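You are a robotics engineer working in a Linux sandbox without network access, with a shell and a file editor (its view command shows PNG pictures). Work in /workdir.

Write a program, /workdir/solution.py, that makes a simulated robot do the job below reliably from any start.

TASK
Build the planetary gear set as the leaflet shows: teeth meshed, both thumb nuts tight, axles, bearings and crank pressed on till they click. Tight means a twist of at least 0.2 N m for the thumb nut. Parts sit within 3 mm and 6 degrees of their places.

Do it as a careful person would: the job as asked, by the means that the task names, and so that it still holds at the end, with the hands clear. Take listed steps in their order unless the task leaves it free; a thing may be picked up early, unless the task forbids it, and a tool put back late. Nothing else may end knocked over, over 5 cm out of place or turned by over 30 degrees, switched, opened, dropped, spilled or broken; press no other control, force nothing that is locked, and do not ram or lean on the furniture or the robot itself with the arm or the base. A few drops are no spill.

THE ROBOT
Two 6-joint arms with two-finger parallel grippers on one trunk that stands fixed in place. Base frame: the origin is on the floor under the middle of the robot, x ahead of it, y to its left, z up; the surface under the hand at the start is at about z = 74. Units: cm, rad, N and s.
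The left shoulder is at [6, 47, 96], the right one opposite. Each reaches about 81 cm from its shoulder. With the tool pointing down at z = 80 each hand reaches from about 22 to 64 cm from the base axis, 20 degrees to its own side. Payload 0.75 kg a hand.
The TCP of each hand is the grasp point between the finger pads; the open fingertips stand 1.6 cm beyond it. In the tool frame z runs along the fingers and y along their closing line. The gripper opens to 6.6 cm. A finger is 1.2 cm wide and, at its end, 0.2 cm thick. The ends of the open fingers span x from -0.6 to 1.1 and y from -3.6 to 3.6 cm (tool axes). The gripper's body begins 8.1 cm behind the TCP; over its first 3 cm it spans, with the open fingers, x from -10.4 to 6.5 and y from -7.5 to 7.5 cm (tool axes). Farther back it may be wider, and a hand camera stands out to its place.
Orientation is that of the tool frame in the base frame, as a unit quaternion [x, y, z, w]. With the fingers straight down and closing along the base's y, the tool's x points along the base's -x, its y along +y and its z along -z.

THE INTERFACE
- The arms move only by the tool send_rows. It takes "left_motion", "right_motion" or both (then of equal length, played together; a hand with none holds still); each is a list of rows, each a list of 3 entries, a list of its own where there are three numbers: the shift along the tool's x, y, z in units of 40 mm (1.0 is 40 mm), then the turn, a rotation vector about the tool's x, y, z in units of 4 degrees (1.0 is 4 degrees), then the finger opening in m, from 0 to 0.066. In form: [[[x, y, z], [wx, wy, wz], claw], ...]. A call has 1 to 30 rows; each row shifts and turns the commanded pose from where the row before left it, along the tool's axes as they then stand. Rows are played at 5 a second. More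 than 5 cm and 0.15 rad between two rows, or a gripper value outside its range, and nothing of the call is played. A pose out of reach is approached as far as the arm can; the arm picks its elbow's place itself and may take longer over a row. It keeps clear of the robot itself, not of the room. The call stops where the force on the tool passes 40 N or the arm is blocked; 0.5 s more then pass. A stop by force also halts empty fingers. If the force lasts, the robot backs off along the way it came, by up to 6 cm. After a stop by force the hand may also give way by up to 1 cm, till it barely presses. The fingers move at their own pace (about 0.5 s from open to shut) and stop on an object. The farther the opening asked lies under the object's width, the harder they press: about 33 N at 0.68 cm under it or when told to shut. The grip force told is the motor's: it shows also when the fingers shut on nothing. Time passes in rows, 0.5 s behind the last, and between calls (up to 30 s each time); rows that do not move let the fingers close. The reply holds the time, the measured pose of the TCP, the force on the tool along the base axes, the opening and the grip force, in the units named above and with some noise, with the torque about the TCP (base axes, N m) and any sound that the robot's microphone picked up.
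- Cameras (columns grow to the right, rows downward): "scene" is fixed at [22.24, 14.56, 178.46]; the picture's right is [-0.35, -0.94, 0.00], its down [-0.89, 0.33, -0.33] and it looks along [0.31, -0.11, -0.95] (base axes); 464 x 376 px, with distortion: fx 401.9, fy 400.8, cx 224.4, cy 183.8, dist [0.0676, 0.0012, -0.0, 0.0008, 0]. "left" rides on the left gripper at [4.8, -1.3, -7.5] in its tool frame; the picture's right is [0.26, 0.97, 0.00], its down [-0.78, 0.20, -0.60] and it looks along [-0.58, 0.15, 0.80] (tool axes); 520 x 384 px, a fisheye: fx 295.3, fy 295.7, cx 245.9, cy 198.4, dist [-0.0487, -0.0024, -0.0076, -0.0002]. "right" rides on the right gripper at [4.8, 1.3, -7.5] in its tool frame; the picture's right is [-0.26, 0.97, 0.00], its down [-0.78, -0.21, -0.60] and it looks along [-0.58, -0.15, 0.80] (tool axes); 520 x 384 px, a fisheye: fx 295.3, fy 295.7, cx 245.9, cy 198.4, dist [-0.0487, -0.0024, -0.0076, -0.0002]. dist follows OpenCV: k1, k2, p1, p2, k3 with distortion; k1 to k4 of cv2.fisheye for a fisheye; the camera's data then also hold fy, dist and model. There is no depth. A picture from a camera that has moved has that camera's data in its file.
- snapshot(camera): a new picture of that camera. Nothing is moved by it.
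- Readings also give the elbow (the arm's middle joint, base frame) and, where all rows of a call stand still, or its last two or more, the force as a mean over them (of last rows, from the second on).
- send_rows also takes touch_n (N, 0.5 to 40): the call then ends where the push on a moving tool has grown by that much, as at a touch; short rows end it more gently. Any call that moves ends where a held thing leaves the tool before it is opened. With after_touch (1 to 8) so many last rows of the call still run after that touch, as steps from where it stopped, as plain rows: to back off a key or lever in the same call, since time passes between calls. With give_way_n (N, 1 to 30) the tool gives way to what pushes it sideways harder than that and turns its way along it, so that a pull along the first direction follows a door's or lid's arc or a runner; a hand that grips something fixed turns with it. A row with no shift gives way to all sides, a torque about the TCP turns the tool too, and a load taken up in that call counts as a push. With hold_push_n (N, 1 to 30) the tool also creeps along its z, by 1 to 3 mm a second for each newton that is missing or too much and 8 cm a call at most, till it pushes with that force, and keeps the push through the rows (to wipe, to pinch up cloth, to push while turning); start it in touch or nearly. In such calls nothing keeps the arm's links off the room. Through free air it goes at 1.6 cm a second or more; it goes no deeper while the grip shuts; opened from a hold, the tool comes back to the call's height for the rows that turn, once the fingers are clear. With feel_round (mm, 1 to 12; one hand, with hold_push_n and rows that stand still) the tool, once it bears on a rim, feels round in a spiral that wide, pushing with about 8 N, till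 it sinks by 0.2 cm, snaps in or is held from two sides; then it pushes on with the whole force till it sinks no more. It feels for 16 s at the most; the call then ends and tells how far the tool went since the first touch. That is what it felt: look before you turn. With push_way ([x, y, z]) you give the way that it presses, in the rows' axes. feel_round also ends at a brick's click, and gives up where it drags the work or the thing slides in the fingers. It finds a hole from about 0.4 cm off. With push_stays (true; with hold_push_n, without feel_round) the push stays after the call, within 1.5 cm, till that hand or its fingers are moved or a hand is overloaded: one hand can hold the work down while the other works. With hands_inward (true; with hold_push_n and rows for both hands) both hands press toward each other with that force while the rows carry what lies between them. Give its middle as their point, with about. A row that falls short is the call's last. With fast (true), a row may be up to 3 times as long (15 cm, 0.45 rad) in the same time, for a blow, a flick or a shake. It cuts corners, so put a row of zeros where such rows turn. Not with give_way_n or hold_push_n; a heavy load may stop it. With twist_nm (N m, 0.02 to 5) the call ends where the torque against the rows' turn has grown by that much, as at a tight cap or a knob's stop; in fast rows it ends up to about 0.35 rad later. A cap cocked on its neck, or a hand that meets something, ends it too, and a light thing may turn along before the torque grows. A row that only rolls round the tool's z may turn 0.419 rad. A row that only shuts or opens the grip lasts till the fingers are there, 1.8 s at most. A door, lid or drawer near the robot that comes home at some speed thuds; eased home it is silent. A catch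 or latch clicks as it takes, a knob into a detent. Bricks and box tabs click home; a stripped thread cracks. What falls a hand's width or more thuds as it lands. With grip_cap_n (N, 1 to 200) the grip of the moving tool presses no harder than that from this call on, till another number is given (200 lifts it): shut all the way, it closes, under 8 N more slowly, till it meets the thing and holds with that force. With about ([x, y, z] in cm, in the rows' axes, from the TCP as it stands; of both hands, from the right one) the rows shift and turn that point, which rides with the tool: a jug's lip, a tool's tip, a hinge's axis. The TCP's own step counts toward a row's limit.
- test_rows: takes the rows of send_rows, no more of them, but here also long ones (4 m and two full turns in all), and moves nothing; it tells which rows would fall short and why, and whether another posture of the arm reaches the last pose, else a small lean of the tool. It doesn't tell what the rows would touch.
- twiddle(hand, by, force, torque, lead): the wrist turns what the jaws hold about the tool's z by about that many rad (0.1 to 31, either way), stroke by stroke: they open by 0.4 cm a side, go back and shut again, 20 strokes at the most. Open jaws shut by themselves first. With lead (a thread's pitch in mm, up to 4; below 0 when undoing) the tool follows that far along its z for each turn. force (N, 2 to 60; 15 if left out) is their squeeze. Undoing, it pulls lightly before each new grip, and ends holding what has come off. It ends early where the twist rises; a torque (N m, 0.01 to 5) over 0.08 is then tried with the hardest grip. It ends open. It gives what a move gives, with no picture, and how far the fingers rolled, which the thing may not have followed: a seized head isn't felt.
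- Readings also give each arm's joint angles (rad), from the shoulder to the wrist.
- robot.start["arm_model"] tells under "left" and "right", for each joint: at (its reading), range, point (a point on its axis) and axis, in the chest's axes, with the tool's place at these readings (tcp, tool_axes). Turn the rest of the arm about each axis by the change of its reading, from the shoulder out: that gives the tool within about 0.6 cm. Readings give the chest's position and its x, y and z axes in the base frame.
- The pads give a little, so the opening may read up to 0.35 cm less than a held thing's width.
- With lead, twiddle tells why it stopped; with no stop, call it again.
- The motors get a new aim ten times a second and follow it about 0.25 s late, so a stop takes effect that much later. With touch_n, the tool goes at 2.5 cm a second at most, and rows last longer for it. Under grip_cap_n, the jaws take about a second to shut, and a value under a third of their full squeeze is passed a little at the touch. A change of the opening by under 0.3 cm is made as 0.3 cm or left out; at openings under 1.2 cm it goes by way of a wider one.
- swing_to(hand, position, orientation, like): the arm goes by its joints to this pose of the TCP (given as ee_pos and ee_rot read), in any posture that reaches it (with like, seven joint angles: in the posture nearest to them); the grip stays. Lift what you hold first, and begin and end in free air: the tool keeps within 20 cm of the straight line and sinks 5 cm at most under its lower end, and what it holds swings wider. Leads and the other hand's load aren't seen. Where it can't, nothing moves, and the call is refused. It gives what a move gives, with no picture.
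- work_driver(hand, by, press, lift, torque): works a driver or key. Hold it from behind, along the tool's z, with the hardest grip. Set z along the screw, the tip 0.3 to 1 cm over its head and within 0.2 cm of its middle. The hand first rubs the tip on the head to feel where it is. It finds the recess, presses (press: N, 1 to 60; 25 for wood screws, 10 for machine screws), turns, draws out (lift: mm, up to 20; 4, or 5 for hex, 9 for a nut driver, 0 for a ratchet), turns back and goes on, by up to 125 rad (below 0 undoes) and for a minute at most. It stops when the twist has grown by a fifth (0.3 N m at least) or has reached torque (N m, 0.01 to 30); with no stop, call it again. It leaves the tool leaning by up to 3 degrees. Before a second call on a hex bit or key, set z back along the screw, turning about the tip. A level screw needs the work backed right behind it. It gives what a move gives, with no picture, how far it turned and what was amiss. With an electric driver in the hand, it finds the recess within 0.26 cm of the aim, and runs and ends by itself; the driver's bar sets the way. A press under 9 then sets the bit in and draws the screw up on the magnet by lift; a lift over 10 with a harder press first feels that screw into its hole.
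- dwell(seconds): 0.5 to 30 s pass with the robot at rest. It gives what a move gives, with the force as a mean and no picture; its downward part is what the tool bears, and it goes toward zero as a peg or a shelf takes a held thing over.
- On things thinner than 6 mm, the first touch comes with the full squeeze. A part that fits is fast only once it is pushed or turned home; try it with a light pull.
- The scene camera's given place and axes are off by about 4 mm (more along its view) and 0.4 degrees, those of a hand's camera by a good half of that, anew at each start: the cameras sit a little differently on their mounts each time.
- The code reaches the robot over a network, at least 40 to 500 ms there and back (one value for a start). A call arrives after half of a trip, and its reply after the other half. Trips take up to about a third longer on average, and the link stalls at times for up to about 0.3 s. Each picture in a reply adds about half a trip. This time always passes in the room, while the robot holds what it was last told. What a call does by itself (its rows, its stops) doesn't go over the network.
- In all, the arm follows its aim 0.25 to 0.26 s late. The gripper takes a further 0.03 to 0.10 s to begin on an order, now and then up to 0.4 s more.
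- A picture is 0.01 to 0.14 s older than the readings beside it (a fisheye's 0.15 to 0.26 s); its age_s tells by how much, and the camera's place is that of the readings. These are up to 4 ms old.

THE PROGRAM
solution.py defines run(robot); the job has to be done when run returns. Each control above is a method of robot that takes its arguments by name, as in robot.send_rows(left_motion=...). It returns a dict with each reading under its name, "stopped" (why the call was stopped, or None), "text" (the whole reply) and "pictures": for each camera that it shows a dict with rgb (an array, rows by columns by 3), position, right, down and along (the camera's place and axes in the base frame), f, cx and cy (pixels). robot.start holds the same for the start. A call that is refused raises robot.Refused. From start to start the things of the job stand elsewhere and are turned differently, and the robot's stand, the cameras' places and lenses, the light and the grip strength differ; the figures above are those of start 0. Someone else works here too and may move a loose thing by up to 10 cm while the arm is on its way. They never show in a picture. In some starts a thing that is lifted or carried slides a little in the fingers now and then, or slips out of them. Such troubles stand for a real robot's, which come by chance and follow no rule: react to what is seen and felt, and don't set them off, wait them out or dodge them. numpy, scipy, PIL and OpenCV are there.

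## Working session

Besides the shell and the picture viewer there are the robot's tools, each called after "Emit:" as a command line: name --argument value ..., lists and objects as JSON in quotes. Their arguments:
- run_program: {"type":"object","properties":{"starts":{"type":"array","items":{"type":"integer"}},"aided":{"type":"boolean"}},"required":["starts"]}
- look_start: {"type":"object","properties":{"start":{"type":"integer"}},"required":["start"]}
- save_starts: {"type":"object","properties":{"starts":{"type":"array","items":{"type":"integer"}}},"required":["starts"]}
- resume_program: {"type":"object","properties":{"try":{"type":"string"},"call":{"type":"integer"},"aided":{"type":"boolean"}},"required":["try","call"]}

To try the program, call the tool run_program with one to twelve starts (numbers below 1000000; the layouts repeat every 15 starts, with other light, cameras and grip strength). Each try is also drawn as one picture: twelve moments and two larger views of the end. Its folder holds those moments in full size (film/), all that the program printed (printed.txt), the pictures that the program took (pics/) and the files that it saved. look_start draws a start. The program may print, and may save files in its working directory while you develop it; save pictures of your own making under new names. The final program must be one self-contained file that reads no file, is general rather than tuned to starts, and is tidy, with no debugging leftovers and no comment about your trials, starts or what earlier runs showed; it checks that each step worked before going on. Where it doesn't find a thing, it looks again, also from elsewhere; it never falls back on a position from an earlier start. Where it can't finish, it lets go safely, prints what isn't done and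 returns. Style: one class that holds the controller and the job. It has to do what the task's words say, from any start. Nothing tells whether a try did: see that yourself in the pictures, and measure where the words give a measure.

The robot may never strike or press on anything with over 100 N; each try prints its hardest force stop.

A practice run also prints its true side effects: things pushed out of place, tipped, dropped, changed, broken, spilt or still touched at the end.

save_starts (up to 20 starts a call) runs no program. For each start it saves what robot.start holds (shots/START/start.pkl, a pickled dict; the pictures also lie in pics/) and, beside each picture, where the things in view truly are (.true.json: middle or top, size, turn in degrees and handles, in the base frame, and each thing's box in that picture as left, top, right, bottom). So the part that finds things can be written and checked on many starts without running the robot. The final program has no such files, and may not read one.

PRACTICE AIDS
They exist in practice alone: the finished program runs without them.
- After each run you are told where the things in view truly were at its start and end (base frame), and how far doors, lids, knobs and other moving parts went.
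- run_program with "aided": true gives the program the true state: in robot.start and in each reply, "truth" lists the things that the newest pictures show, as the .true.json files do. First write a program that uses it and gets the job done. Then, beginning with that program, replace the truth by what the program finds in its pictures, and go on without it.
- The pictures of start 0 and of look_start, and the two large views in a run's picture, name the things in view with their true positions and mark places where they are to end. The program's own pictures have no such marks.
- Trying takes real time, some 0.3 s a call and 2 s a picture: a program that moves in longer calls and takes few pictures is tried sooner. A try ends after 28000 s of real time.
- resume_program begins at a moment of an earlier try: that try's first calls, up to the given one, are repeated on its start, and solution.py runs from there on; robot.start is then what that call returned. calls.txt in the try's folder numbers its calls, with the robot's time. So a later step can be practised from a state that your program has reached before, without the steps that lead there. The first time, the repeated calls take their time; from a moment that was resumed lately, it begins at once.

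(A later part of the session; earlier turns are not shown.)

```bash
cd /workdir && cat src/e_hand.py; cat devrun.py; cat solution.py
```

```text
    # ------------------------------------------------------------ planning

    def best_pose(self, hand, part, held, frame, yaws, spread):
        """The tool's pose that has a held part at a frame, turned by the best of the yaws, and its merit."""
        points = hand_points(hand, min(GRIPS[part.kind][1] + spread, OPEN))
        others = [other for other in self.parts if other is not part and apart(other.frame[:3, 3], frame[:3, 3]) < 22]
        best = None, -np.inf
        for yaw in yaws:
            tool = frame @ upright(0, 0, 0, yaw) @ inverse(held)
            askew = abs(wrap(np.arctan2(-tool[0, 1], tool[1, 1]) - bearing(hand, tool[:3, 3])))
            cost = 0.5 * askew ** 2 + 0.06 * (180 - lean_of(tool))
            if askew < 2.0 and 8 - cost > best[1]:
                high = raised(tool, max(SAFE - apply(tool, TIPS)[2], 0))
                cost += max(self.strain(hand, tool), self.strain(hand, high))
            if askew < 2.0 and 8 - cost > best[1]:
                merit = 10 * min(clearance(apply(tool, points), others), 0.8) - cost
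                best = (tool, merit) if merit > best[1] else best
        return best

    def best_hold(self, hand, part, goal):
        """The hold that serves best both to take a part and to have it at a goal, and its merit."""
        best = None, -np.inf
        for held in holds_of(part.kind, off_middle=hand == "left"):
            if 8 - 0.06 * (180 - lean_of(held)) > best[1]:
                merit = min(self.best_pose(hand, part, held, frame, yaws_of(part.kind), spread)[1]
                            for frame, spread in ((part.frame, 1.8), (goal, 1.0)))
                best = (held, merit) if merit > best[1] else best
        return best

    def others(self, part):
        return [other for other in self.parts if other is not part]

    def passing_place(self, part, goal):
        """A free place on the table where the left hand can put a part and the right hand take it to a goal."""
        places = [upright(x, y) for x in np.arange(TABLE_FRONT + 3, 54, 1.5) for y in np.arange(-8, 14, 1.5)]
        places = [place for place in places if room(part.kind, place, self.others(part)) > 1.5]
        places.sort(key=lambda place: max(apart(place[:3, 3], shoulder) + 3 * MIRROR[hand]
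                                          for hand, shoulder in SHOULDER.items()))
        best, origin = (None, None, 0.0), part.frame
        for place in places[:24:3]:
            held, merit = self.best_hold("left", part, place)
            part.frame = place
            merit = min(merit, self.best_hold("right", part, goal)[1])
            part.frame = origin
            best = (place, held, merit) if merit > best[2] else best
        return best

    # ------------------------------------------------------------ handling

    def load(self, hand):
        return self.reply[hand + "_force"][2]

    def travel(self, hand, goal, height=SAFE):
        """Goes to a pose by way of a safe height of the fingertips."""
        tool = self.tool(hand)
        far = apart(tool[:3, 3], goal[:3, 3]) > 1.5 or np.linalg.norm(difference(goal, tool)[3:]) > 0.3
        for stage in (tool, goal) if far else ():
            lack = height - apply(stage, TIPS)[2]
            if lack > 0.5:
                stage = raised(stage, lack)
                while self.strain(hand, stage) > 1.5 and apart(stage[:3, 3], SHOULDER[hand]) > 45:
                    stage = shifted(stage, -0.5 * heading(bearing(hand, stage[:3, 3])))
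                self.go(hand, stage)
        self.go(hand, goal, pace=2.5)

    def park(self, hand):
        self.travel(hand, hand_pose([32, -42 * MIRROR[hand], 94], 0))

    def come_down(self, hand, place, point=TIPS, within=0.1):
        """Brings a point of the tool down to a place, in steps that correct its way."""
        for _ in range(7):
            miss = place - apply(self.tool(hand), point)
            if miss[2] > -within and np.hypot(*miss[:2]) < 0.2:
                break
            self.nudge(hand, np.r_[miss[:2], min(miss[2] * (0.55 if miss[2] < -0.3 else 0.7), 0)], 0, point)
        return place - apply(self.tool(hand), point)

    def rub_in(self, hand, held, mouth, depth=0.25, force=4.0, wiggle=0.03, tries=16):
        """Lowers a held part into a mouth; while it bears on the rim, it is rubbed toward and round the middle."""
        sag, free, rubs = self.sag[hand], self.load(hand), 0
        for _ in range(tries + 10):
            miss = difference(mouth, self.tool(hand) @ held)
            if miss[2] > depth or rubs > tries:
                break
            load = self.load(hand) - free
            side = miss[:2]
            if load > 1.5 and miss[2] > -0.25:
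                rubs += 1
                side = side + 0.018 * max(rubs - 4, 0) * heading(1.1 * rubs)[:2]
                side *= np.clip(np.linalg.norm(side), 0.1, 0.2) / (np.linalg.norm(side) + 1e-9)
            down = np.clip((force - load) / 15, 0, 0.25) if miss[2] > -0.45 else -0.55 * miss[2]
            self.nudge(hand, np.r_[side, -down], np.clip(miss[5], -0.05, 0.05), held[:3, 3], wiggle)
            miss = -difference(mouth, self.tool(hand) @ held)
            self.trace("rub", 10 * miss[:3] @ rot_z(bearing(hand, mouth[:3, 3])), np.degrees(miss[3:]), self.reply[hand + "_force"])
        self.sag[hand] = sag
        return miss[2] > depth

    def slide_down(self, hand, point, height, wiggle=0.04):
        """Runs a part that is on its way in down to a height, working it loose where it sticks."""
        line, free, tries = self.tool(hand), 1.5, 0
        start = apply(line, point)[2]
        while tries < 5:
            now = apply(self.tool(hand), point)[2]
            if now > height + 0.3 and self.load(hand) - free < 5:
                self.go(hand, raised(line, max(now - 1.2, height + 0.05) - start), pace=0.4, free=False)
            else:
                self.push(hand, 3 + tries, point, wiggle * (1 + 0.5 * tries))
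            after = apply(self.tool(hand), point)[2]
            self.trace("slide", 10 * (apply(self.tool(hand), point) - np.r_[apply(line, point)[:2], height]), self.reply[hand + "_force"])
            tries += after > now - 0.05
            if after < height + (0.35 if tries else 0.12):
                break
        return after - height

    def press_home(self, hand, clicks, point=TIPS, most=33):
        """Presses harder and harder till there have been more clicks than so many."""
        for force in range(8, 60, 6):
            if self.clicks > clicks or self.reply["stopped"] or (force > 8 and self.load(hand) > most):
                break
            z = self.push(hand, force, point)
            self.trace("press", force, z, self.reply[hand + "_force"], self.clicks)
        self.push(hand, 0, point)
        return self.clicks > clicks

    def take(self, hand, part, held):
        """Grips a part and lifts it off; gives its pose in the tool frame, or None."""
        width = GRIPS[part.kind][1]
        self.claw[hand] = OPEN
        for far in (True, False):
            tool = self.best_pose(hand, part, held, upright(*part.frame[:3, 3], yaw_of(part.frame)), yaws_of(part.kind), 1.8)[0]
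            above = max(TABLE + 9 - apply(tool, TIPS)[2], 5) if far else 1.2
            self.travel(hand, raised(tool, above))
            if not self.spot(self.look(hand), part, 1.0 if far else 0.4, 24 if far else 8):
                return None
            self.claw[hand] = min(width + 1.8, OPEN)
        spot = apply(inverse(held), TIPS)
        yaw = yaw_of(part.frame) if part.kind == "bridge" else yaw_of(self.tool(hand) @ held)
        miss = self.come_down(hand, apply(upright(*part.frame[:3, 3], yaw), spot))
        self.grip(hand, 0)
        self.trace("gripped", 10 * miss, self.opening(hand))
        seen = inverse(self.tool(hand)) @ part.frame
        seen[1, 3] = held[1, 3]
        seen[:3, :3] = turn(np.cross(seen[:3, 2], seen[:3, 2] * [1, 0, 1])) @ seen[:3, :3]
        if part.kind == "bridge":
            seen[:3, :3] = turn(np.cross(seen[:3, 0], seen[:3, 0] * [1, 0, 1])) @ seen[:3, :3]
        self.go(hand, raised(self.tool(hand), 2.5), pace=0.6, free=False)
        return seen

    def release(self, hand, part, held):
        part.frame = self.tool(hand) @ held
        self.grip(hand, GRIPS[part.kind][1] + 1.0)
        self.go(hand, raised(self.tool(hand), 2.5), pace=0.8, free=False)

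    def set_down(self, hand, part, held, frame):
        """Stands a held part on the table."""
        tool = self.best_pose(hand, part, held, frame, yaws_of(part.kind), 1.0)[0]
        self.travel(hand, raised(tool, 1.0))
        self.come_down(hand, apply(tool, TIPS) + 0.1 * UP)
        self.push(hand, 1.5)
        self.release(hand, part, held)
        part.frame = upright(*part.frame[:2, 3], TABLE, yaw_of(part.frame))

    def draw_nearer(self, hand, part):
        """Hooks the fingertips into the bridge's pocket and draws it toward the shoulder, into the hand's reach."""
        start = part.frame[:3, 3]
        azimuth = bearing(hand, start)
        way = apart(start, SHOULDER[hand]) - 50
        shifts = [-way * heading(azimuth + turned) for turned in (0, -0.25, 0.25, -0.5, 0.5)]
        shift = max(shifts, key=lambda shift: min(2, *(room(part.kind, shifted(part.frame, share * shift),
                                                            self.others(part)) for share in (0.25, 0.5, 0.75, 1))))
        tilt = min(np.radians(np.arange(20, 47, 2)),
                   key=lambda tilt: 3 * tilt + self.strain(hand, hand_pose(start + 0.5 * UP, azimuth, tilt)))
        self.claw[hand] = OPEN
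        for above, slack, search in ((7.0, 1.0, 24), (2.5, 0.4, 8)):
            back = 0.5 * (above - 2.5) * heading(azimuth)
            self.travel(hand, hand_pose(part.frame[:3, 3] + above * UP - back, azimuth, tilt))
            if not self.spot(self.look(hand), part, slack, search):
                return False
        self.grip(hand, 0)
        self.come_down(hand, part.frame[:3, 3] + 0.75 * UP + 0.25 * heading(azimuth))
        self.trace("hook", self.tips(hand) - part.frame[:3, 3], self.reply[hand + "_force"])
        low = hand_pose(np.r_[self.tips(hand)[:2], TABLE + 0.7], azimuth, tilt)
        for share in (0.1, 0.4, 0.7, 1.0):
            self.go(hand, shifted(low, share * shift), pace=0.8)
            self.trace("draw", self.tips(hand), self.reply[hand + "_force"])
        self.go(hand, raised(self.tool(hand), 3), pace=1)
        part.frame = shifted(part.frame, shift * (1 - 0.5 / way))
        return True

    def hover(self, hand, part, held, seat, mouth, yaws):
        """Holds a part over its seat on the plate, and measures both; gives the part's pose in the tool frame."""
        level = upright(*self.plate.frame[:3, 3], yaw_of(self.plate.frame))
        tool = self.best_pose(hand, part, held, level @ seat, yaws, 1.0)[0]
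        tool, doubt = raised(tool, mouth - seat[2, 3] + 1.2), PLATE_DOUBT
        for back, aside in ((5, 6), (5, -6)) if part.kind == "bridge" else ((0, 0),):
            self.travel(hand, shifted(tool, (back * tool[:3, 0] + aside * tool[:3, 1]) * [1, 1, 0]), height=0)if doubt is not PLATE_DOUBT else self.travel(hand, shifted(tool, (back * tool[:3, 0] + aside * tool[:3, 1]) * [1, 1, 0]))
            view = self.look(hand)
            part.frame = view["tool"] @ held
            doubt = self.move_plate(view, doubt) + PLATE_DOUBT / 100
        self.spot(view, part, 0.07, rise=0.15, lean=0.02, phase=False)
        return inverse(view["tool"]) @ part.frame

    def assembly(self):
        """The (shape, frame) pairs that are fast on the plate, and those that lie on it with some play."""
        axles = [part.frame[:3, 3] for part in self.parts if part.built and part.kind == "axle"]
        holes = [(circle(0.4, *hole[:2], 14), PLATE_TOP, "dark") for hole in AXLES
                 if all(apart(axle, apply(self.plate.frame, hole)) > 1 for axle in axles)]
        fast = [(dict(SHAPES["plate"], marks=holes), self.plate.frame)]
        fast += [(SHAPES["post"], self.plate.frame @ pose(post)) for post in POSTS]
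        loose = []
        for part in self.parts:
            if part.built:
                (loose if part.kind in TOOTH_PITCH else fast).append((SHAPES[part.kind], part.frame))
                if part.kind == "sun":
                    fast.append((SHAPES["shaft"], part.frame))
        return fast, loose

    def move_plate(self, view, doubt=PLATE_DOUBT, search=8):
        """Measures the plate anew, and with it all that is built on it; gives the doubt that is left, or None."""
        before, blind = self.plate.frame, np.zeros_like(view["blind"])
        for part in self.parts:
            if part is not self.plate and part.kind != "rack" and not part.built:
                paint(view, SHAPES[part.kind], part.frame, blind)
        edges = joint_outline(view, *self.assembly(), before)
        frame, share, count, info = fit_edges(view, lambda _: edges, before, doubt, search, blind)
        self.trace("spot", "plate", share, count, 10 * difference(frame, before)[:3], np.degrees(difference(frame, before)[3:]), 10 * np.sqrt(np.diag(info))[:3])
        self.debug = edges, blind, info
        if share < 0.5 or count < 25:
            return None
        for part in self.parts:
            if part.built or part is self.plate:
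                part.frame = frame @ inverse(before) @ part.frame
        return info

    def trace(self, *words):
        pass
"""Logging proxy, checkpoints."""
import pickle, time, numpy as np, glob, copy, os
np.set_printoptions(precision=2,suppress=True,linewidth=200)
class Proxy:
    def __init__(s,robot,n0=0):
        s.r=robot; s.start=robot.start; s.Refused=robot.Refused; s.n=n0; s.f=open('log.pkl','wb'); pickle.dump(('start',0,{},robot.start),s.f); s.last=robot.start
    def __getattr__(s,name):
        def call(**kw):
            try: r=getattr(s.r,name)(**kw)
            except s.r.Refused as e:
                pickle.dump((name,s.n,kw,str(e)),s.f); raise
            s.n+=1; s.last=r; pickle.dump((name,s.n,kw,r),s.f); s.f.flush(); return r
        return call
def load(run):
    out=[]; f=open(glob.glob(f'/workdir/runs/{run}*/log.pkl')[0],'rb')
    while True:
        try: out.append(pickle.load(f))
        except EOFError: return out
def state(b): return {k:v for k,v in b.__dict__.items() if k!='robot' and not callable(v)}
def checkpoint(b,name):
    pickle.dump((b.robot.n,state(b)),open(f'ck_{name}.pkl','wb')); say('CHECKPOINT',name,b.robot.n)
def restore(cls,robot,run,name):
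    n,st=pickle.load(open(glob.glob(f'/workdir/runs/{run}*/ck_{name}.pkl')[0],'rb'))
    b=cls.__new__(cls); b.__dict__.update(st); b.robot=Proxy(robot,n); return b
def say(*a):
    with open('say.txt','a') as f: print(*a,file=f)
def extra(r):
    return ' | '.join(l for l in r['text'].split('\n') if not l.startswith(('t:','left_','right_','chest','left joints','right joints')))
def truth(b,name=None):
    r=b.robot.snapshot(camera='scene'); return [t for t in r['truth'] if name is None or t['name']==name]
def tr(T,name): return [t for t in T if t['name']==name]
def show(b,h,tag,ref=None):
    r=b.reply; t=b.tips(h); say(tag,'tips',t if ref is None else t-ref,'aim-meas',(b.aim[h]-b.reading(h))[:3,3],'F',np.array(r[h+'_force']),'T',r[h+'_ft_torque'],'w',r[h+'_gripper_width'],r[h+'_grip_force'],r['stopped'] or '',extra(r)[:300])

def tracer(b):
    b.trace=lambda *a: say('   ',*[np.round(x,1) if isinstance(x,(np.ndarray,list)) else round(x,2) if isinstance(x,float) else x for x in a],extra(b.reply)[:150] if a[0]!='spot' else '')
KIND={'gear set base':'plate','planet gear':'planet','ring gear':'ring','sun gear':'sun','bridge bar':'bridge','spacer sleeve':'sleeve','shaft collar':'collar','planet axle':'axle','ball bearing':'bearing','thumb nut':'nut'}
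import sys; sys.path.insert(0,'/workdir')
from gear import *
from devrun import *
def run(robot):
    b=restore(GearSetBuilder,robot,'024','barheld'); tracer(b); of=lambda k:[p for p in b.parts if p.kind==k and not p.built]
    h='right'; p=of('bridge')[0]; seat=pose([0,0,5.2]); held=b.held
    held=b.hover(h,p,held,seat,8.7,yaws_of(p.kind)); pt=held[:3,3]; say(pt)
    yaw=np.pi*round(yaw_of(inverse(b.plate.frame)@p.frame)/np.pi); at=lambda z:b.plate.frame@upright(0,0,z,yaw)
    b.go(h,at(9.7)@inverse(held),pace=1.5); say(b.come_down(h,at(8.9)[:3,3],pt))
    assert b.rub_in(h,held,at(7.8),depth=.4,force=3,wiggle=.01); b.look(h); say(b.slide_down(h,pt,at(5.2)[2,3],wiggle=.01)); b.release(h,p,held); p.built=True; p.frame=at(5.2)
    b.claw[h]=OPEN; b.go(h,raised(b.tool(h),4)); v=b.look(h); b.move_plate(v); b.spot(v,p,.2,4,rise=.4,lean=.02); say((inverse(b.plate.frame)@p.frame)[:3,3]); p.frame=at(5.2)
    checkpoint(b,'bridge')
    p=of('bearing')[0]; seat=pose([0,0,6.2]); held,merit=b.best_hold(h,p,b.plate.frame@seat); say('bearing',merit,lean_of(held))
    held=b.take(h,p,held); held=b.hover(h,p,held,seat,8.7,yaws_of(p.kind)); pt=held[:3,3]; say(pt); clicks=b.clicks
    yaw=yaw_of(inverse(b.plate.frame)@p.frame); at=lambda z:b.plate.frame@upright(0,0,z,yaw)
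    assert b.rub_in(h,held,at(8.7),depth=.3); say(b.slide_down(h,pt,at(6.2-(pt[2]-1.85))[2,3])); b.release(h,p,held)
    b.claw[h]=1.35; c=at(6.2)[:3,3]; b.go(h,hand_pose(c+[0,0,2.8],yaw_of(b.plate.frame)+np.pi)); b.look(h); b.go(h,hand_pose(c+[0,0,1.3],yaw_of(b.plate.frame)+np.pi),pace=.7); b.come_down(h,c+[0,0,.5]); say(b.press_home(h,clicks),b.tips(h)-c)
    b.grip(h,2.5); b.go(h,raised(b.tool(h),5)); p.frame=at(5.6); p.built=True; b.look(h); checkpoint(b,'bearing2')
    for k,p in enumerate(of('nut')):
        seat=pose(POSTS[k]+[0,0,6.2]); held,merit=b.best_hold(h,p,b.plate.frame@seat); say('nut',merit,lean_of(held))
        held=b.take(h,p,held); held=b.hover(h,p,held,seat,7.8,yaws_of(p.kind)); pt=held[:3,3]; say(pt); b.held=held; checkpoint(b,'nutheld'); break
```

View /workdir/v/b.png

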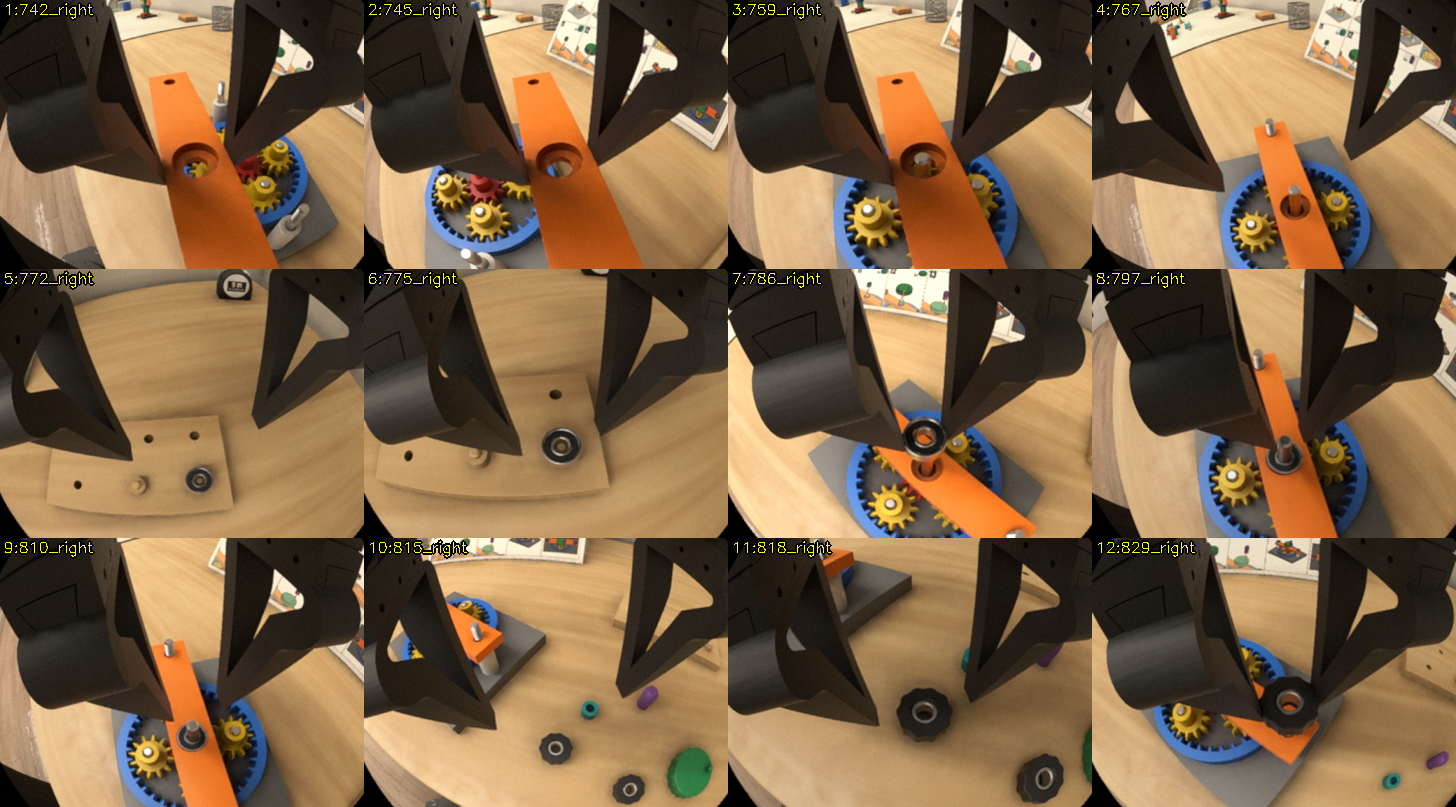

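```bash
cd /workdir && cat off.py mont.py crop.py; ls runs runs/026_start2 runs/026_start2/pics; cat runs/026_start2/say.txt | tail -30; for r in 017 019 020 021 024; do echo "#### $r"; cat runs/${r}_start2/solution.py; done
```

```text
"""Offline helpers: views of a run, overlays."""
import sys; sys.path.insert(0,'/workdir')
import gear; from gear import *
from devrun import *
from mont import mont
import pickle,glob
class Dummy:
    def __init__(s,start): s.start=start; s.Refused=Exception
def builder(run,ck):
    n,st=pickle.load(open(glob.glob(f'/workdir/runs/{run}*/ck_{ck}.pkl')[0],'rb'))
    b=GearSetBuilder.__new__(GearSetBuilder); b.__dict__.update(st); return b
def views_of(run,b):
    out=[]; last=None
    for name,n,kw,r in load(run):
        if name!='snapshot':
            if isinstance(r,dict) and 'left_ee_pos' in r: last=r
            continue
        cam=kw['camera']; p=r['pictures'][cam]
        def mk(cam=cam,p=p,last=last,n=n):
            b.reply=last
            if cam=='scene': v=make_view(p,camera_pose(p))
            else:
                reading=camera_pose(p)@inverse(b.given_mount[cam]); tool=b.corrected(cam,reading)
                v=make_view(p,tool@b.mount[cam]); v.update(reading=reading,tool=tool,rim=v['blind'])
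                v['blind']=v['rim']|paint_fingers(v,b.mount[cam],last[cam+'_gripper_width'])
            w=b.wood.get(cam); v['wood']=wood_colour(v) if w is None else w; v['raw']=p['rgb']; v['cam']=cam; v['n']=n
            return v
        out.append(mk)
    return out
def overlay(v,items,size=None,k=5,at=None,dots=True):
    """items: list of (part, frame)"""
    c=pixels_of(v,apply(items[0][1],[0,0,items[0][0]['height']/2]) if at is None else at)
    if size is None:
        m=paint(v,*items[0]); ys,xs=np.nonzero(m); size=int(max(np.ptp(xs),np.ptp(ys))/2+10) if len(xs) else 40
    k=min(k,200/size)
    A=np.array([[-k,0,k*(c[0]+size)],[0,-k,k*(c[1]+size)]]) if v['cam']!='scene' else np.array([[k,0,k*(size-c[0])],[0,k,k*(size-c[1])]])
    im=cv2.warpAffine(np.ascontiguousarray(v['raw'][...,::-1]),A,(int(2*size*k),)*2,flags=cv2.INTER_CUBIC)
    for part,f in items if dots else ():
        P,T,C=outline(v,part,f)
        for u in pixels_of(v,apply(f,P))@A[:,:2].T+A[:,2]:
            if np.all(np.abs(u)<5000): cv2.circle(im,(int(u[0]*16),int(u[1]*16)),14,(255,0,255) if part['colour'] in('green','yellow') else (0,255,0),-1,cv2.LINE_AA,4)
    return im
def refine(views,guesses,make,p0,spread=(1,1,1e-3,1e-4,1e-4,.3),steps=None):
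    """shared shape parameters by least squares on edge offsets"""
    p=np.array(p0,float); fr=[fit_part(v,make(p),g,spread,search=20)[0] for v,g in zip(views,guesses)]
    for it in range(6):
        JJ=np.eye(len(p))*1.0; Jr=np.zeros(len(p)); rs=[]
        for i,v in enumerate(views):
            part=make(p); fr[i],share,n,_=fit_part(v,part,fr[i],spread)
            P,T,C=outline(v,part,fr[i]); pix,nr=edge_pixels(v,inverse(v['eye'])@fr[i],P,T)
            ok=sample(cv2.dilate(v['blind'],np.ones((5,5),np.uint8)),pix,255)==0; P,C,pix,nr=P[ok],C[ok],pix[ok],nr[ok]
            off,found=find_edges(v,C,pix,nr,3); cols=[]
            for j in range(len(p)):
                q=p.copy(); q[j]+=0.02; P2,T2,C2=outline(v,make(q),fr[i]); pix2=pixels_of(v,apply(fr[i],P2))
                d=np.linalg.norm(P[:,None]-P2[None],axis=2); m=d.argmin(1); cols.append(((pix2[m]-pix)*nr).sum(1)/0.02*(d.min(1)<0.035))
            J=np.array(cols).T; W=apply(fr[i],P)
            N=np.stack([((pixels_of(v,W+1e-3*a)-pix)*nr).sum(1)/1e-3 for a in np.eye(3)[:2]],1)
            w=np.sqrt(found/(1+(off/0.8)**2)**2); J,N,r=J*w[:,None],N*w[:,None],off*w
            Pn=np.eye(len(r))-N@np.linalg.pinv(N); JJ+=J.T@Pn@J; Jr+=J.T@Pn@r; rs.append(np.median(np.abs(off[found])))
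        p+=np.clip(np.linalg.solve(JJ,Jr),-.15,.15)
    return p,fr,np.array(rs)
def draw_plate(v,b,k=2):
    edges,blind,info=b.debug
    im=cv2.resize(np.ascontiguousarray(v['raw'][...,::-1]),None,fx=k,fy=k,interpolation=cv2.INTER_CUBIC)
    bl=cv2.dilate(v['blind']|blind,np.ones((5,5),np.uint8)); pix=pixels_of(v,apply(b.plate.frame,edges[0]))
    for u,ok in zip(pix,sample(bl,pix,255)==0):
        if ok: cv2.circle(im,tuple(int(x) for x in (u*k+(k-1)/2)*16),16,(0,255,0),-1,cv2.LINE_AA,4)
    return cv2.rotate(im,cv2.ROTATE_180)
import cv2,glob,numpy as np,sys
def mont(ims,cols,k=1,out='/workdir/v/b.png',labels=None):
    ims=[cv2.resize(i,None,fx=k,fy=k,interpolation=cv2.INTER_CUBIC) if k!=1 else i.copy() for i in ims]
    H=max(i.shape[0] for i in ims);W=max(i.shape[1] for i in ims)
    ims=[cv2.copyMakeBorder(i,0,H-i.shape[0],0,W-i.shape[1],0) for i in ims]
    if labels:
        for i,l in zip(ims,labels): cv2.putText(i,str(l),(3,14),0,0.5,(0,0,0),3); cv2.putText(i,str(l),(3,14),0,0.5,(0,255,255),1)
    while len(ims)%cols: ims.append(ims[0]*0)
    cv2.imwrite(out,np.vstack([np.hstack(ims[r:r+cols]) for r in range(0,len(ims),cols)]))
if __name__=='__main__':
    run,cols,k=sys.argv[1],int(sys.argv[2]),float(sys.argv[3])
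    fs=sorted(glob.glob(f'/workdir/runs/{run}*/pics/*.png'))
    fs=[f for f in fs if '/000_' not in f]
    idx=eval('list(range(len(fs)))['+sys.argv[4]+']') if ':' in sys.argv[4] else [int(x) for x in sys.argv[4].split(',')]
    box=[int(x) for x in sys.argv[5:9]] if len(sys.argv)>5 else None
    ims=[cv2.imread(fs[i]) for i in idx]
    if box: ims=[i[box[1]:box[3],box[0]:box[2]] for i in ims]
    ims=[cv2.rotate(i,cv2.ROTATE_180) if 'scene' not in fs[j] else i for i,j in zip(ims,idx)]
    mont(ims,cols,k,labels=[f'{i}:'+fs[i].split('/')[-1][:-4] for i in idx]); print(len(fs))
import cv2,glob,sys,numpy as np
from mont import mont
# usage: crop.py run cols k  file:x0,y0,x1,y1 (coordinates in the picture turned by 180 deg)
run,cols,k=sys.argv[1],int(sys.argv[2]),float(sys.argv[3]); ims=[];lab=[]
for a in sys.argv[4:]:
    n,b=(a.split(':')+[''])[:2]
    f=sorted(glob.glob(f'/workdir/runs/{run}*/pics/{n}*.png'))[0]; im=cv2.imread(f)
    if 'scene' not in f: im=cv2.rotate(im,cv2.ROTATE_180)
    if b: x0,y0,x1,y1=map(int,b.split(',')); im=im[y0:y1,x0:x1]
    ims.append(im); lab.append(a)
mont(ims,cols,k,labels=lab)
runs:
002_start5
003_start0
004_start0
005_start5
007_start17
007_start2
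008_start1
009_start0
010_start2
011_start2
012_start2
013_start2
014_start2
015_start2
016_start2
017_start2
018_start2
019_start2
020_start2
021_start2
022_start2
023_start2
024_start2
025_start2
026_start2

runs/026_start2:
calls.txt
ck_bearing2.pkl
ck_bridge.pkl
ck_nutheld.pkl
film
film.png
log.pkl
pics
printed.txt
say.txt
solution.py

runs/026_start2/pics:
737_right.json
737_right.png
742_right.json
742_right.png
745_right.json
745_right.png
759_right.json
759_right.png
767_right.json
767_right.png
772_right.json
772_right.png
775_right.json
775_right.png
786_right.json
786_right.png
797_right.json
797_right.png
810_right.json
810_right.png
815_right.json
815_right.png
818_right.json
818_right.png
829_right.json
829_right.png
CHECKPOINT bridge 698
bearing 7.974283943527308 180.0
    spot bearing 0.84 47 [-6.9 -1.6 -0.5] [0.1 0.  0. ] 
    spot bearing 0.88 49 [-0.6 -0.6 -0.7] [ 0.1  0.  -0. ] 
    gripped [-1.1 -0.1 -0.2] 2.05 
    spot plate 0.92 153 [ 0.6  0.  -0.8] [0.  0.  0.1] [0.1 0.1 0.3] 
    spot bearing 0.88 42 [-0.4 -0.2  0.4] [ 0.7 -0.  -0. ] 
[0.41 0.01 2.07]
    rub [-1.   0.2  5.4] [ 0.7 -0.3 -0. ] [-0.7 -0.9  0.5] 
    rub [-0.5  0.2  0.7] [ 0.7 -0.3 -0.1] [0.7 0.9 0.6] 
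    rub [-1.6 -0.1 -4. ] [ 0.5  0.1 -0.1] [-4.2 -3.6  0.2] 
    slide [-0.3 -0.3 10.7] [ 0.6 -0.2  1.5] 
    slide [ 0.4 -2.2  1.8] [-2.  -0.5  5.2] 
    slide [ 0.6 -1.9  1.4] [-0.1 -0.4  7.2] 
0.14249142644763424
    press 8 80.44 [-0.4 -0.5  5.8] 5 
    press 14 80.41 [ 0.6  1.  14. ] 5 
    press 20 80.39 [-1.3 -1.1 17.4] 5 
    press 26 80.38 [ 1.4  2.9 23. ] 5 
    press 32 80.28 [ 0.4  0.1 24.4] 6 heard: snap
True [-0.01  0.02  0.19]
CHECKPOINT bearing2 740
nut 7.9735352566680735 180.0
    spot nut 0.98 65 [-2.4 -0.5  0.6] [-0.1 -0.   0. ] 
    spot nut 0.67 44 [ 0.3 -0.7  0.9] [-0.1 -0.   0. ] 
    gripped [ 0.6 -0.1 -0.4] 2.6 
    spot plate 0.77 76 [-0.  -0.7  1.3] [ 0.5 -0.7 -0.5] [0.2 0.2 0.5] 
    spot nut 0.67 33 [ 0.2 -1.   0.7] [ 0.7 -0.8 -0. ] 
[ 0.27 -0.09  2.01]
CHECKPOINT nutheld 758
#### 017
import sys; sys.path.insert(0,'/workdir')
from gear import *
from devrun import *
def run(robot):
    b=GearSetBuilder(Proxy(robot)); tracer(b); T=robot.start['truth']
    for t in T:
        k=KIND[t['name']]
        if k not in RACK: b.parts.append(new_part(k,upright(*t['centre'][:2],TABLE,np.radians(t['yaw']))))
    rack=upright(65.03,-42.65,74,np.radians(-102)); b.parts.append(new_part('rack',rack))
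    for k in RACK: b.parts+=[new_part(k,rack@pose(p)) for p in RACK[k]]
    b.plate=b.parts[0]; of=lambda k:[p for p in b.parts if p.kind==k and not p.built]
    def viewpose(h,c,height,daz=0,tilt=0,back=0):
        az=bearing(h,c)+daz
        for t in np.radians(np.arange(tilt,50,3)):
            tips=np.r_[c[:2],height]-heading(az)*((height-c[2])*np.tan(t+0.35)+back)
            P=hand_pose(tips,az,t)
            if b.can_reach(h,P): return P
    sights=[]
    for h in ('left','right'):
        m=MIRROR[h]
        b.go(h,hand_pose([46,-55*m,92],0)); say(h,'fingers',b.find_fingers(h,b.look(h)))
        for height,daz,tilt,back in [(90,0,0,0),(86,0.5,0,2),(86,-0.5,0,2),(85,0,25,-3),(86,0,0,6)]:
            b.go(h,viewpose(h,b.plate.frame[:3,3],height,daz,tilt,back),rest=1); v=b.look(h)
            f,share,n,I=fit_part(v,SHAPES['plate'],b.plate.frame,[1,1,1,.06,.06,.08],search=30)
            if share>0.6: sights.append((h,v['reading'],inverse(v['tool'])@f))
            rms=b.calibrate(sights)
        say('cal',h,rms,b.joint_error,b.place_error,b.plate.frame[:3,3],np.degrees(yaw_of(b.plate.frame)))
        b.park(h)
    b.look('scene')
    checkpoint(b,'cal')
    h='right'
    p=of('bearing')[0]; seat=pose([0,0,1.2]); held,merit=b.best_hold(h,p,b.plate.frame@seat); say('bearing',merit,lean_of(held))
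    held=b.take(h,p,held); held=b.hover(h,p,held,seat,1.8,yaws_of(p.kind)); pt=held[:3,3]; c=apply(b.plate.frame,[0,0,1.8]); clicks=b.clicks; say(pt)
    say(b.rub_in(h,pt,c,depth=min(.2,pt[2]-1.85))); b.release(h,p,held)
    b.claw[h]=1.3; b.go(h,hand_pose(c+[0,0,1.3],bearing(h,c))); b.come_down(h,TIPS,c+[0,0,.5]); say(b.press_home(h,clicks))
    b.go(h,raised(b.tool(h),3)); p.frame=b.plate.frame@seat; p.built=True
    for k,p in enumerate(of('axle')):
        seat=pose(AXLES[k]+[0,0,.6]); held,merit=b.best_hold(h,p,b.plate.frame@seat); say('axle',merit,lean_of(held))
        held=b.take(h,p,held); held=b.hover(h,p,held,seat,1.8,yaws_of(p.kind)); pt=held[:3,3]; c=apply(b.plate.frame,AXLES[k]+[0,0,1.8]); clicks=b.clicks; say(pt)
        say(b.rub_in(h,pt,c)); say(b.slide_down(h,pt,c[2]-1.1)); say(b.press_home(h,clicks,pt,26)); b.release(h,p,held); p.frame=b.plate.frame@seat; p.built=True
    b.park(h); b.look('scene')
    checkpoint(b,'axles')
#### 019
import sys; sys.path.insert(0,'/workdir')
from gear import *
from devrun import *
def run(robot):
    b=restore(GearSetBuilder,robot,'017','axles'); tracer(b); of=lambda k:[p for p in b.parts if p.kind==k and not p.built]
    h='right'; c=apply(b.plate.frame,AXLES[3]+[0,0,4.9]); b.claw[h]=0
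    b.travel(h,hand_pose(c+[0,0,1.2],bearing(h,c))); b.move_plate(b.look(h)); c=apply(b.plate.frame,AXLES[3]+[0,0,4.9])
    say(b.come_down(h,TIPS,c+[0,0,.1])); say(b.press_home(h,b.clicks),b.tips(h)-c); b.go(h,raised(b.tool(h),3)); b.park(h)
    def pass_over(p,seat):
        h='left'; goal,held,merit=b.passing_place(p,b.plate.frame@seat); say(p.kind,goal[:3,3],merit,lean_of(held))
        held=b.take(h,p,held); b.set_down(h,p,held,goal); say('passed',p.frame[:3,3]); b.park(h)
    p=of('ring')[0]; pass_over(p,pose([0,0,1.8]))
    checkpoint(b,'ringpassed')
    seat=pose([0,0,1.8]); held,merit=b.best_hold(h,p,b.plate.frame@seat); say('ring',merit,lean_of(held))
    held=b.take(h,p,held); held=b.hover(h,p,held,seat,7.8,yaws_of(p.kind)); pt=held[:3,3]; say(pt)
    held=b.hover(h,p,held,seat,1.6,[yaw_of(b.tool(h)@held)-yaw_of(b.plate.frame)]); pt=held[:3,3]; say(pt); c=apply(b.plate.frame,[0,0,1.8])
    say(b.come_down(h,pt,c+[0,0,.15])); 
    for k in range(4):
        miss=c-apply(b.tool(h),pt); say(miss,b.reply[h+'_force'])
        b.nudge(h,np.r_[miss[:2],-.05],pt)
    b.push(h,1.5,pt); say(c-apply(b.tool(h),pt)); b.release(h,p,held); p.built=True
    b.claw[h]=OPEN; b.go(h,hand_pose(c+[0,0,7]-heading(bearing(h,c))*3,bearing(h,c))); v=b.look(h); b.move_plate(v); b.spot(v,p,.3,5); say('ring in plate',(inverse(b.plate.frame)@p.frame)[:3,3])
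    b.park(h); b.look('scene')
    checkpoint(b,'ring')
#### 020
import sys; sys.path.insert(0,'/workdir')
from gear import *
from devrun import *
def run(robot):
    b=restore(GearSetBuilder,robot,'019','ring'); tracer(b); of=lambda k:[p for p in b.parts if p.kind==k and not p.built]
    SHAPES['plate']['marks']=[]
    ring=[p for p in b.parts if p.kind=='ring'][0]; h='right'
    def pass_over(p,seat):
        h='left'; goal,held,merit=b.passing_place(p,b.plate.frame@seat); say(p.kind,goal[:3,3],merit,lean_of(held))
        held=b.take(h,p,held); b.set_down(h,p,held,goal); b.park(h)
    def yaws(k):
        x,y=(apply(b.plate.frame,AXLES[k])-ring.frame[:3,3])[:2]; phi=np.arctan2(y,x)
        return phi+3*(yaw_of(ring.frame)+np.pi/36-phi)-yaw_of(b.plate.frame)+np.arange(12)*np.pi/6
    for k,p in enumerate(of('planet')):
        seat=pose(AXLES[k]+[0,0,1.95]); pass_over(p,seat)
        held,merit=b.best_hold(h,p,b.plate.frame@seat); say('planet',merit,lean_of(held))
        held=b.take(h,p,held); held=b.hover(h,p,held,seat,4.8,yaws(k)); pt=held[:3,3]; say(pt)
        b.spot(b.look(h),ring,.2,4,phase=True); say('ring in plate',(inverse(b.plate.frame)@ring.frame)[:3,3])
        off=wrap(yaws(k)[0]+yaw_of(b.plate.frame)-yaw_of(p.frame),np.pi/6); say('phase off',np.degrees(off))
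        c=apply(b.plate.frame,AXLES[k]+[0,0,4.8])
        b.go(h,upright(*(c+[0,0,.7]),yaw_of(p.frame)+off)@inverse(held),pace=1)
        say(b.rub_in(h,pt,c,depth=.3)); say(b.slide_down(h,pt,c[2]-2.85)); b.release(h,p,held); p.built=True
        b.claw[h]=OPEN; b.go(h,hand_pose(c+[0,0,4]-heading(bearing(h,c))*3,bearing(h,c))); v=b.look(h); b.move_plate(v); b.spot(v,ring,.3,5);b.spot(v,p,.2,5,rise=.4); say('in plate',(inverse(b.plate.frame)@ring.frame)[:3,3],(inverse(b.plate.frame)@p.frame)[:3,3])
        b.park(h)
        checkpoint(b,'planet%d'%k)
    b.look('scene')
#### 021
import sys; sys.path.insert(0,'/workdir')
from gear import *
from devrun import *
def run(robot):
    b=restore(GearSetBuilder,robot,'020','planet1'); tracer(b); of=lambda k:[p for p in b.parts if p.kind==k and not p.built]
    SHAPES['plate']['marks']=[]
    ring=[p for p in b.parts if p.kind=='ring'][0]; h='right'
    def pass_over(p,seat):
        h='left'; goal,held,merit=b.passing_place(p,b.plate.frame@seat); say(p.kind,goal[:3,3],merit,lean_of(held))
        held=b.take(h,p,held); b.set_down(h,p,held,goal); b.park(h)
    def yaws(k):
        x,y=(apply(b.plate.frame,AXLES[k])-ring.frame[:3,3])[:2]; phi=np.arctan2(y,x)
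        return phi+3*(yaw_of(ring.frame)+np.pi/36-phi)-yaw_of(b.plate.frame)+np.arange(12)*np.pi/6
    for k,p in enumerate(of('planet'),2):
        seat=pose(AXLES[k]+[0,0,1.9]); pass_over(p,seat)
        held,merit=b.best_hold(h,p,b.plate.frame@seat); say('planet',merit,lean_of(held))
        held=b.take(h,p,held); held=b.hover(h,p,held,seat,4.8,yaws(k)); pt=held[:3,3]; say(pt)
        b.spot(b.look(h),ring,.2,4,phase=True); say('ring in plate',(inverse(b.plate.frame)@ring.frame)[:3,3])
        off=wrap(yaws(k)[0]+yaw_of(b.plate.frame)-yaw_of(p.frame),np.pi/6); say('phase off',np.degrees(off))
        c=apply(b.plate.frame,AXLES[k]+[0,0,4.8])
        b.go(h,upright(*(c+[0,0,.7]),yaw_of(p.frame)+off)@inverse(held),pace=1)
        say(b.rub_in(h,pt,c,depth=.3)); say(b.slide_down(h,pt,c[2]-2.9)); b.release(h,p,held); p.built=True
        b.claw[h]=OPEN; b.go(h,hand_pose(c+[0,0,4]-heading(bearing(h,c))*3,bearing(h,c))); v=b.look(h); b.move_plate(v); b.spot(v,ring,.3,5);b.spot(v,p,.2,5,rise=.4); say('in plate',(inverse(b.plate.frame)@ring.frame)[:3,3],(inverse(b.plate.frame)@p.frame)[:3,3])
        b.park(h)
        checkpoint(b,'planet%d'%k)
    p=of('sun')[0]; planets=[q for q in b.parts if q.kind=='planet']; seat=pose([0,0,.9])
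    def sunyaws():
        z=0
        for q in planets:
            x,y=(q.frame[:3,3]-b.plate.frame[:3,3])[:2]; phi=np.arctan2(y,x); t=2*phi-yaw_of(q.frame)-np.pi/12; z+=np.exp(12j*t); say('  want',np.degrees(wrap(t,np.pi/6)))
        return np.angle(z)/12-yaw_of(b.plate.frame)+np.arange(12)*np.pi/6
    held,merit=b.best_hold(h,p,b.plate.frame@seat); say('sun',merit,lean_of(held))
    held=b.take(h,p,held); b.go(h,raised(b.tool(h),5)); held=b.hover(h,p,held,seat,4.0,sunyaws()); pt=held[:3,3]; say(pt)
    v=b.look(h)
    for q in planets: b.spot(v,q,.1,0)
    off=wrap(sunyaws()[0]+yaw_of(b.plate.frame)-yaw_of(p.frame),np.pi/6); say('phase off',np.degrees(off))
    c=apply(b.plate.frame,[0,0,1.9])
    b.go(h,upright(*(c+[0,0,.9]),yaw_of(p.frame)+off)@inverse(held),pace=1); b.look(h)
    say(b.rub_in(h,pt,c,depth=.4)); say(b.slide_down(h,pt,c[2]-1.0)); b.push(h,5,pt); say(apply(b.tool(h),pt)-c); b.push(h,0,pt); b.release(h,p,held); p.built=True
    b.claw[h]=OPEN; b.go(h,raised(b.tool(h),7)); v=b.look(h); b.move_plate(v); b.spot(v,p,.2,5,rise=.4); say('in plate',(inverse(b.plate.frame)@p.frame)[:3,3])
    b.park(h); b.look('scene'); checkpoint(b,'sun')
#### 024
import sys; sys.path.insert(0,'/workdir')
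from gear import *
from devrun import *
def run(robot):
    b=restore(GearSetBuilder,robot,'021','sun'); tracer(b); of=lambda k:[p for p in b.parts if p.kind==k and not p.built]
    h='right'
    for q in b.parts:
        if q.built and q.kind=='axle': q.frame=b.plate.frame@pose(AXLES[np.argmin(apart(apply(b.plate.frame,AXLES),q.frame[:3,3]))]+[0,0,.6])
        if q.built and q.kind=='sun': q.frame=b.plate.frame@upright(0,0,1.3,yaw_of(inverse(b.plate.frame)@q.frame))
    b.parts+=[new_part('nut',upright(41.4,-30)),new_part('nut',upright(39.1,-37)),new_part('crank',upright(41.1,-43.8)),new_part('knob',upright(48.1,-37.5))]
    for k,p in enumerate(of('sleeve')):
        seat=pose(POSTS[k]+[0,0,1.8]); held,merit=b.best_hold(h,p,b.plate.frame@seat); say('sleeve',merit,lean_of(held))
        got=b.take(h,p,held)
        if got is None: p.frame=upright(55.2,-32.5); got=b.take(h,p,b.best_hold(h,p,b.plate.frame@seat)[0])
        held=got; held=b.hover(h,p,held,seat,7.8,yaws_of(p.kind)); pt=held[:3,3]; say(pt); c=apply(b.plate.frame,POSTS[k]+[0,0,7.8])
        assert b.rub_in(h,pt,c,depth=.3); say(b.slide_down(h,pt,c[2]-6)); b.release(h,p,held); p.built=True; p.frame=b.plate.frame@seat; b.go(h,raised(b.tool(h),4)); b.look(h)
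    b.park(h); checkpoint(b,'sleeves')
    p=of('bridge')[0]; seat=pose([0,0,5.2]); say(b.draw_nearer('left',p))
    goal,held,merit=b.passing_place(p,b.plate.frame@seat); say(p.kind,goal[:3,3],merit,lean_of(held),held[:3,3])
    held=b.take('left',p,held); b.set_down('left',p,held,goal); b.park('left'); checkpoint(b,'barpassed')
    held,merit=b.best_hold(h,p,b.plate.frame@seat); say('bridge',merit,lean_of(held))
    held=b.take(h,p,held); held=b.hover(h,p,held,seat,8.7,yaws_of(p.kind)); pt=held[:3,3]; say(pt)
    checkpoint(b,'barheld'); b.held=held; checkpoint(b,'barheld'); b.look('scene')
```

```bash
cd /workdir && python3 crop.py 026 3 3 818:220,200,340,310 818:400,280,520,384 815:230,210,520,384 829:220,180,340,300 829:400,280,520,384 && ls runs/009_start0/pics/*.png | wc -l && ls v
```

```text
55
D007_start17.npy
D007_start2.npy
a.png
b.png
pnp007_start17.pkl
pnp007_start2.pkl
```

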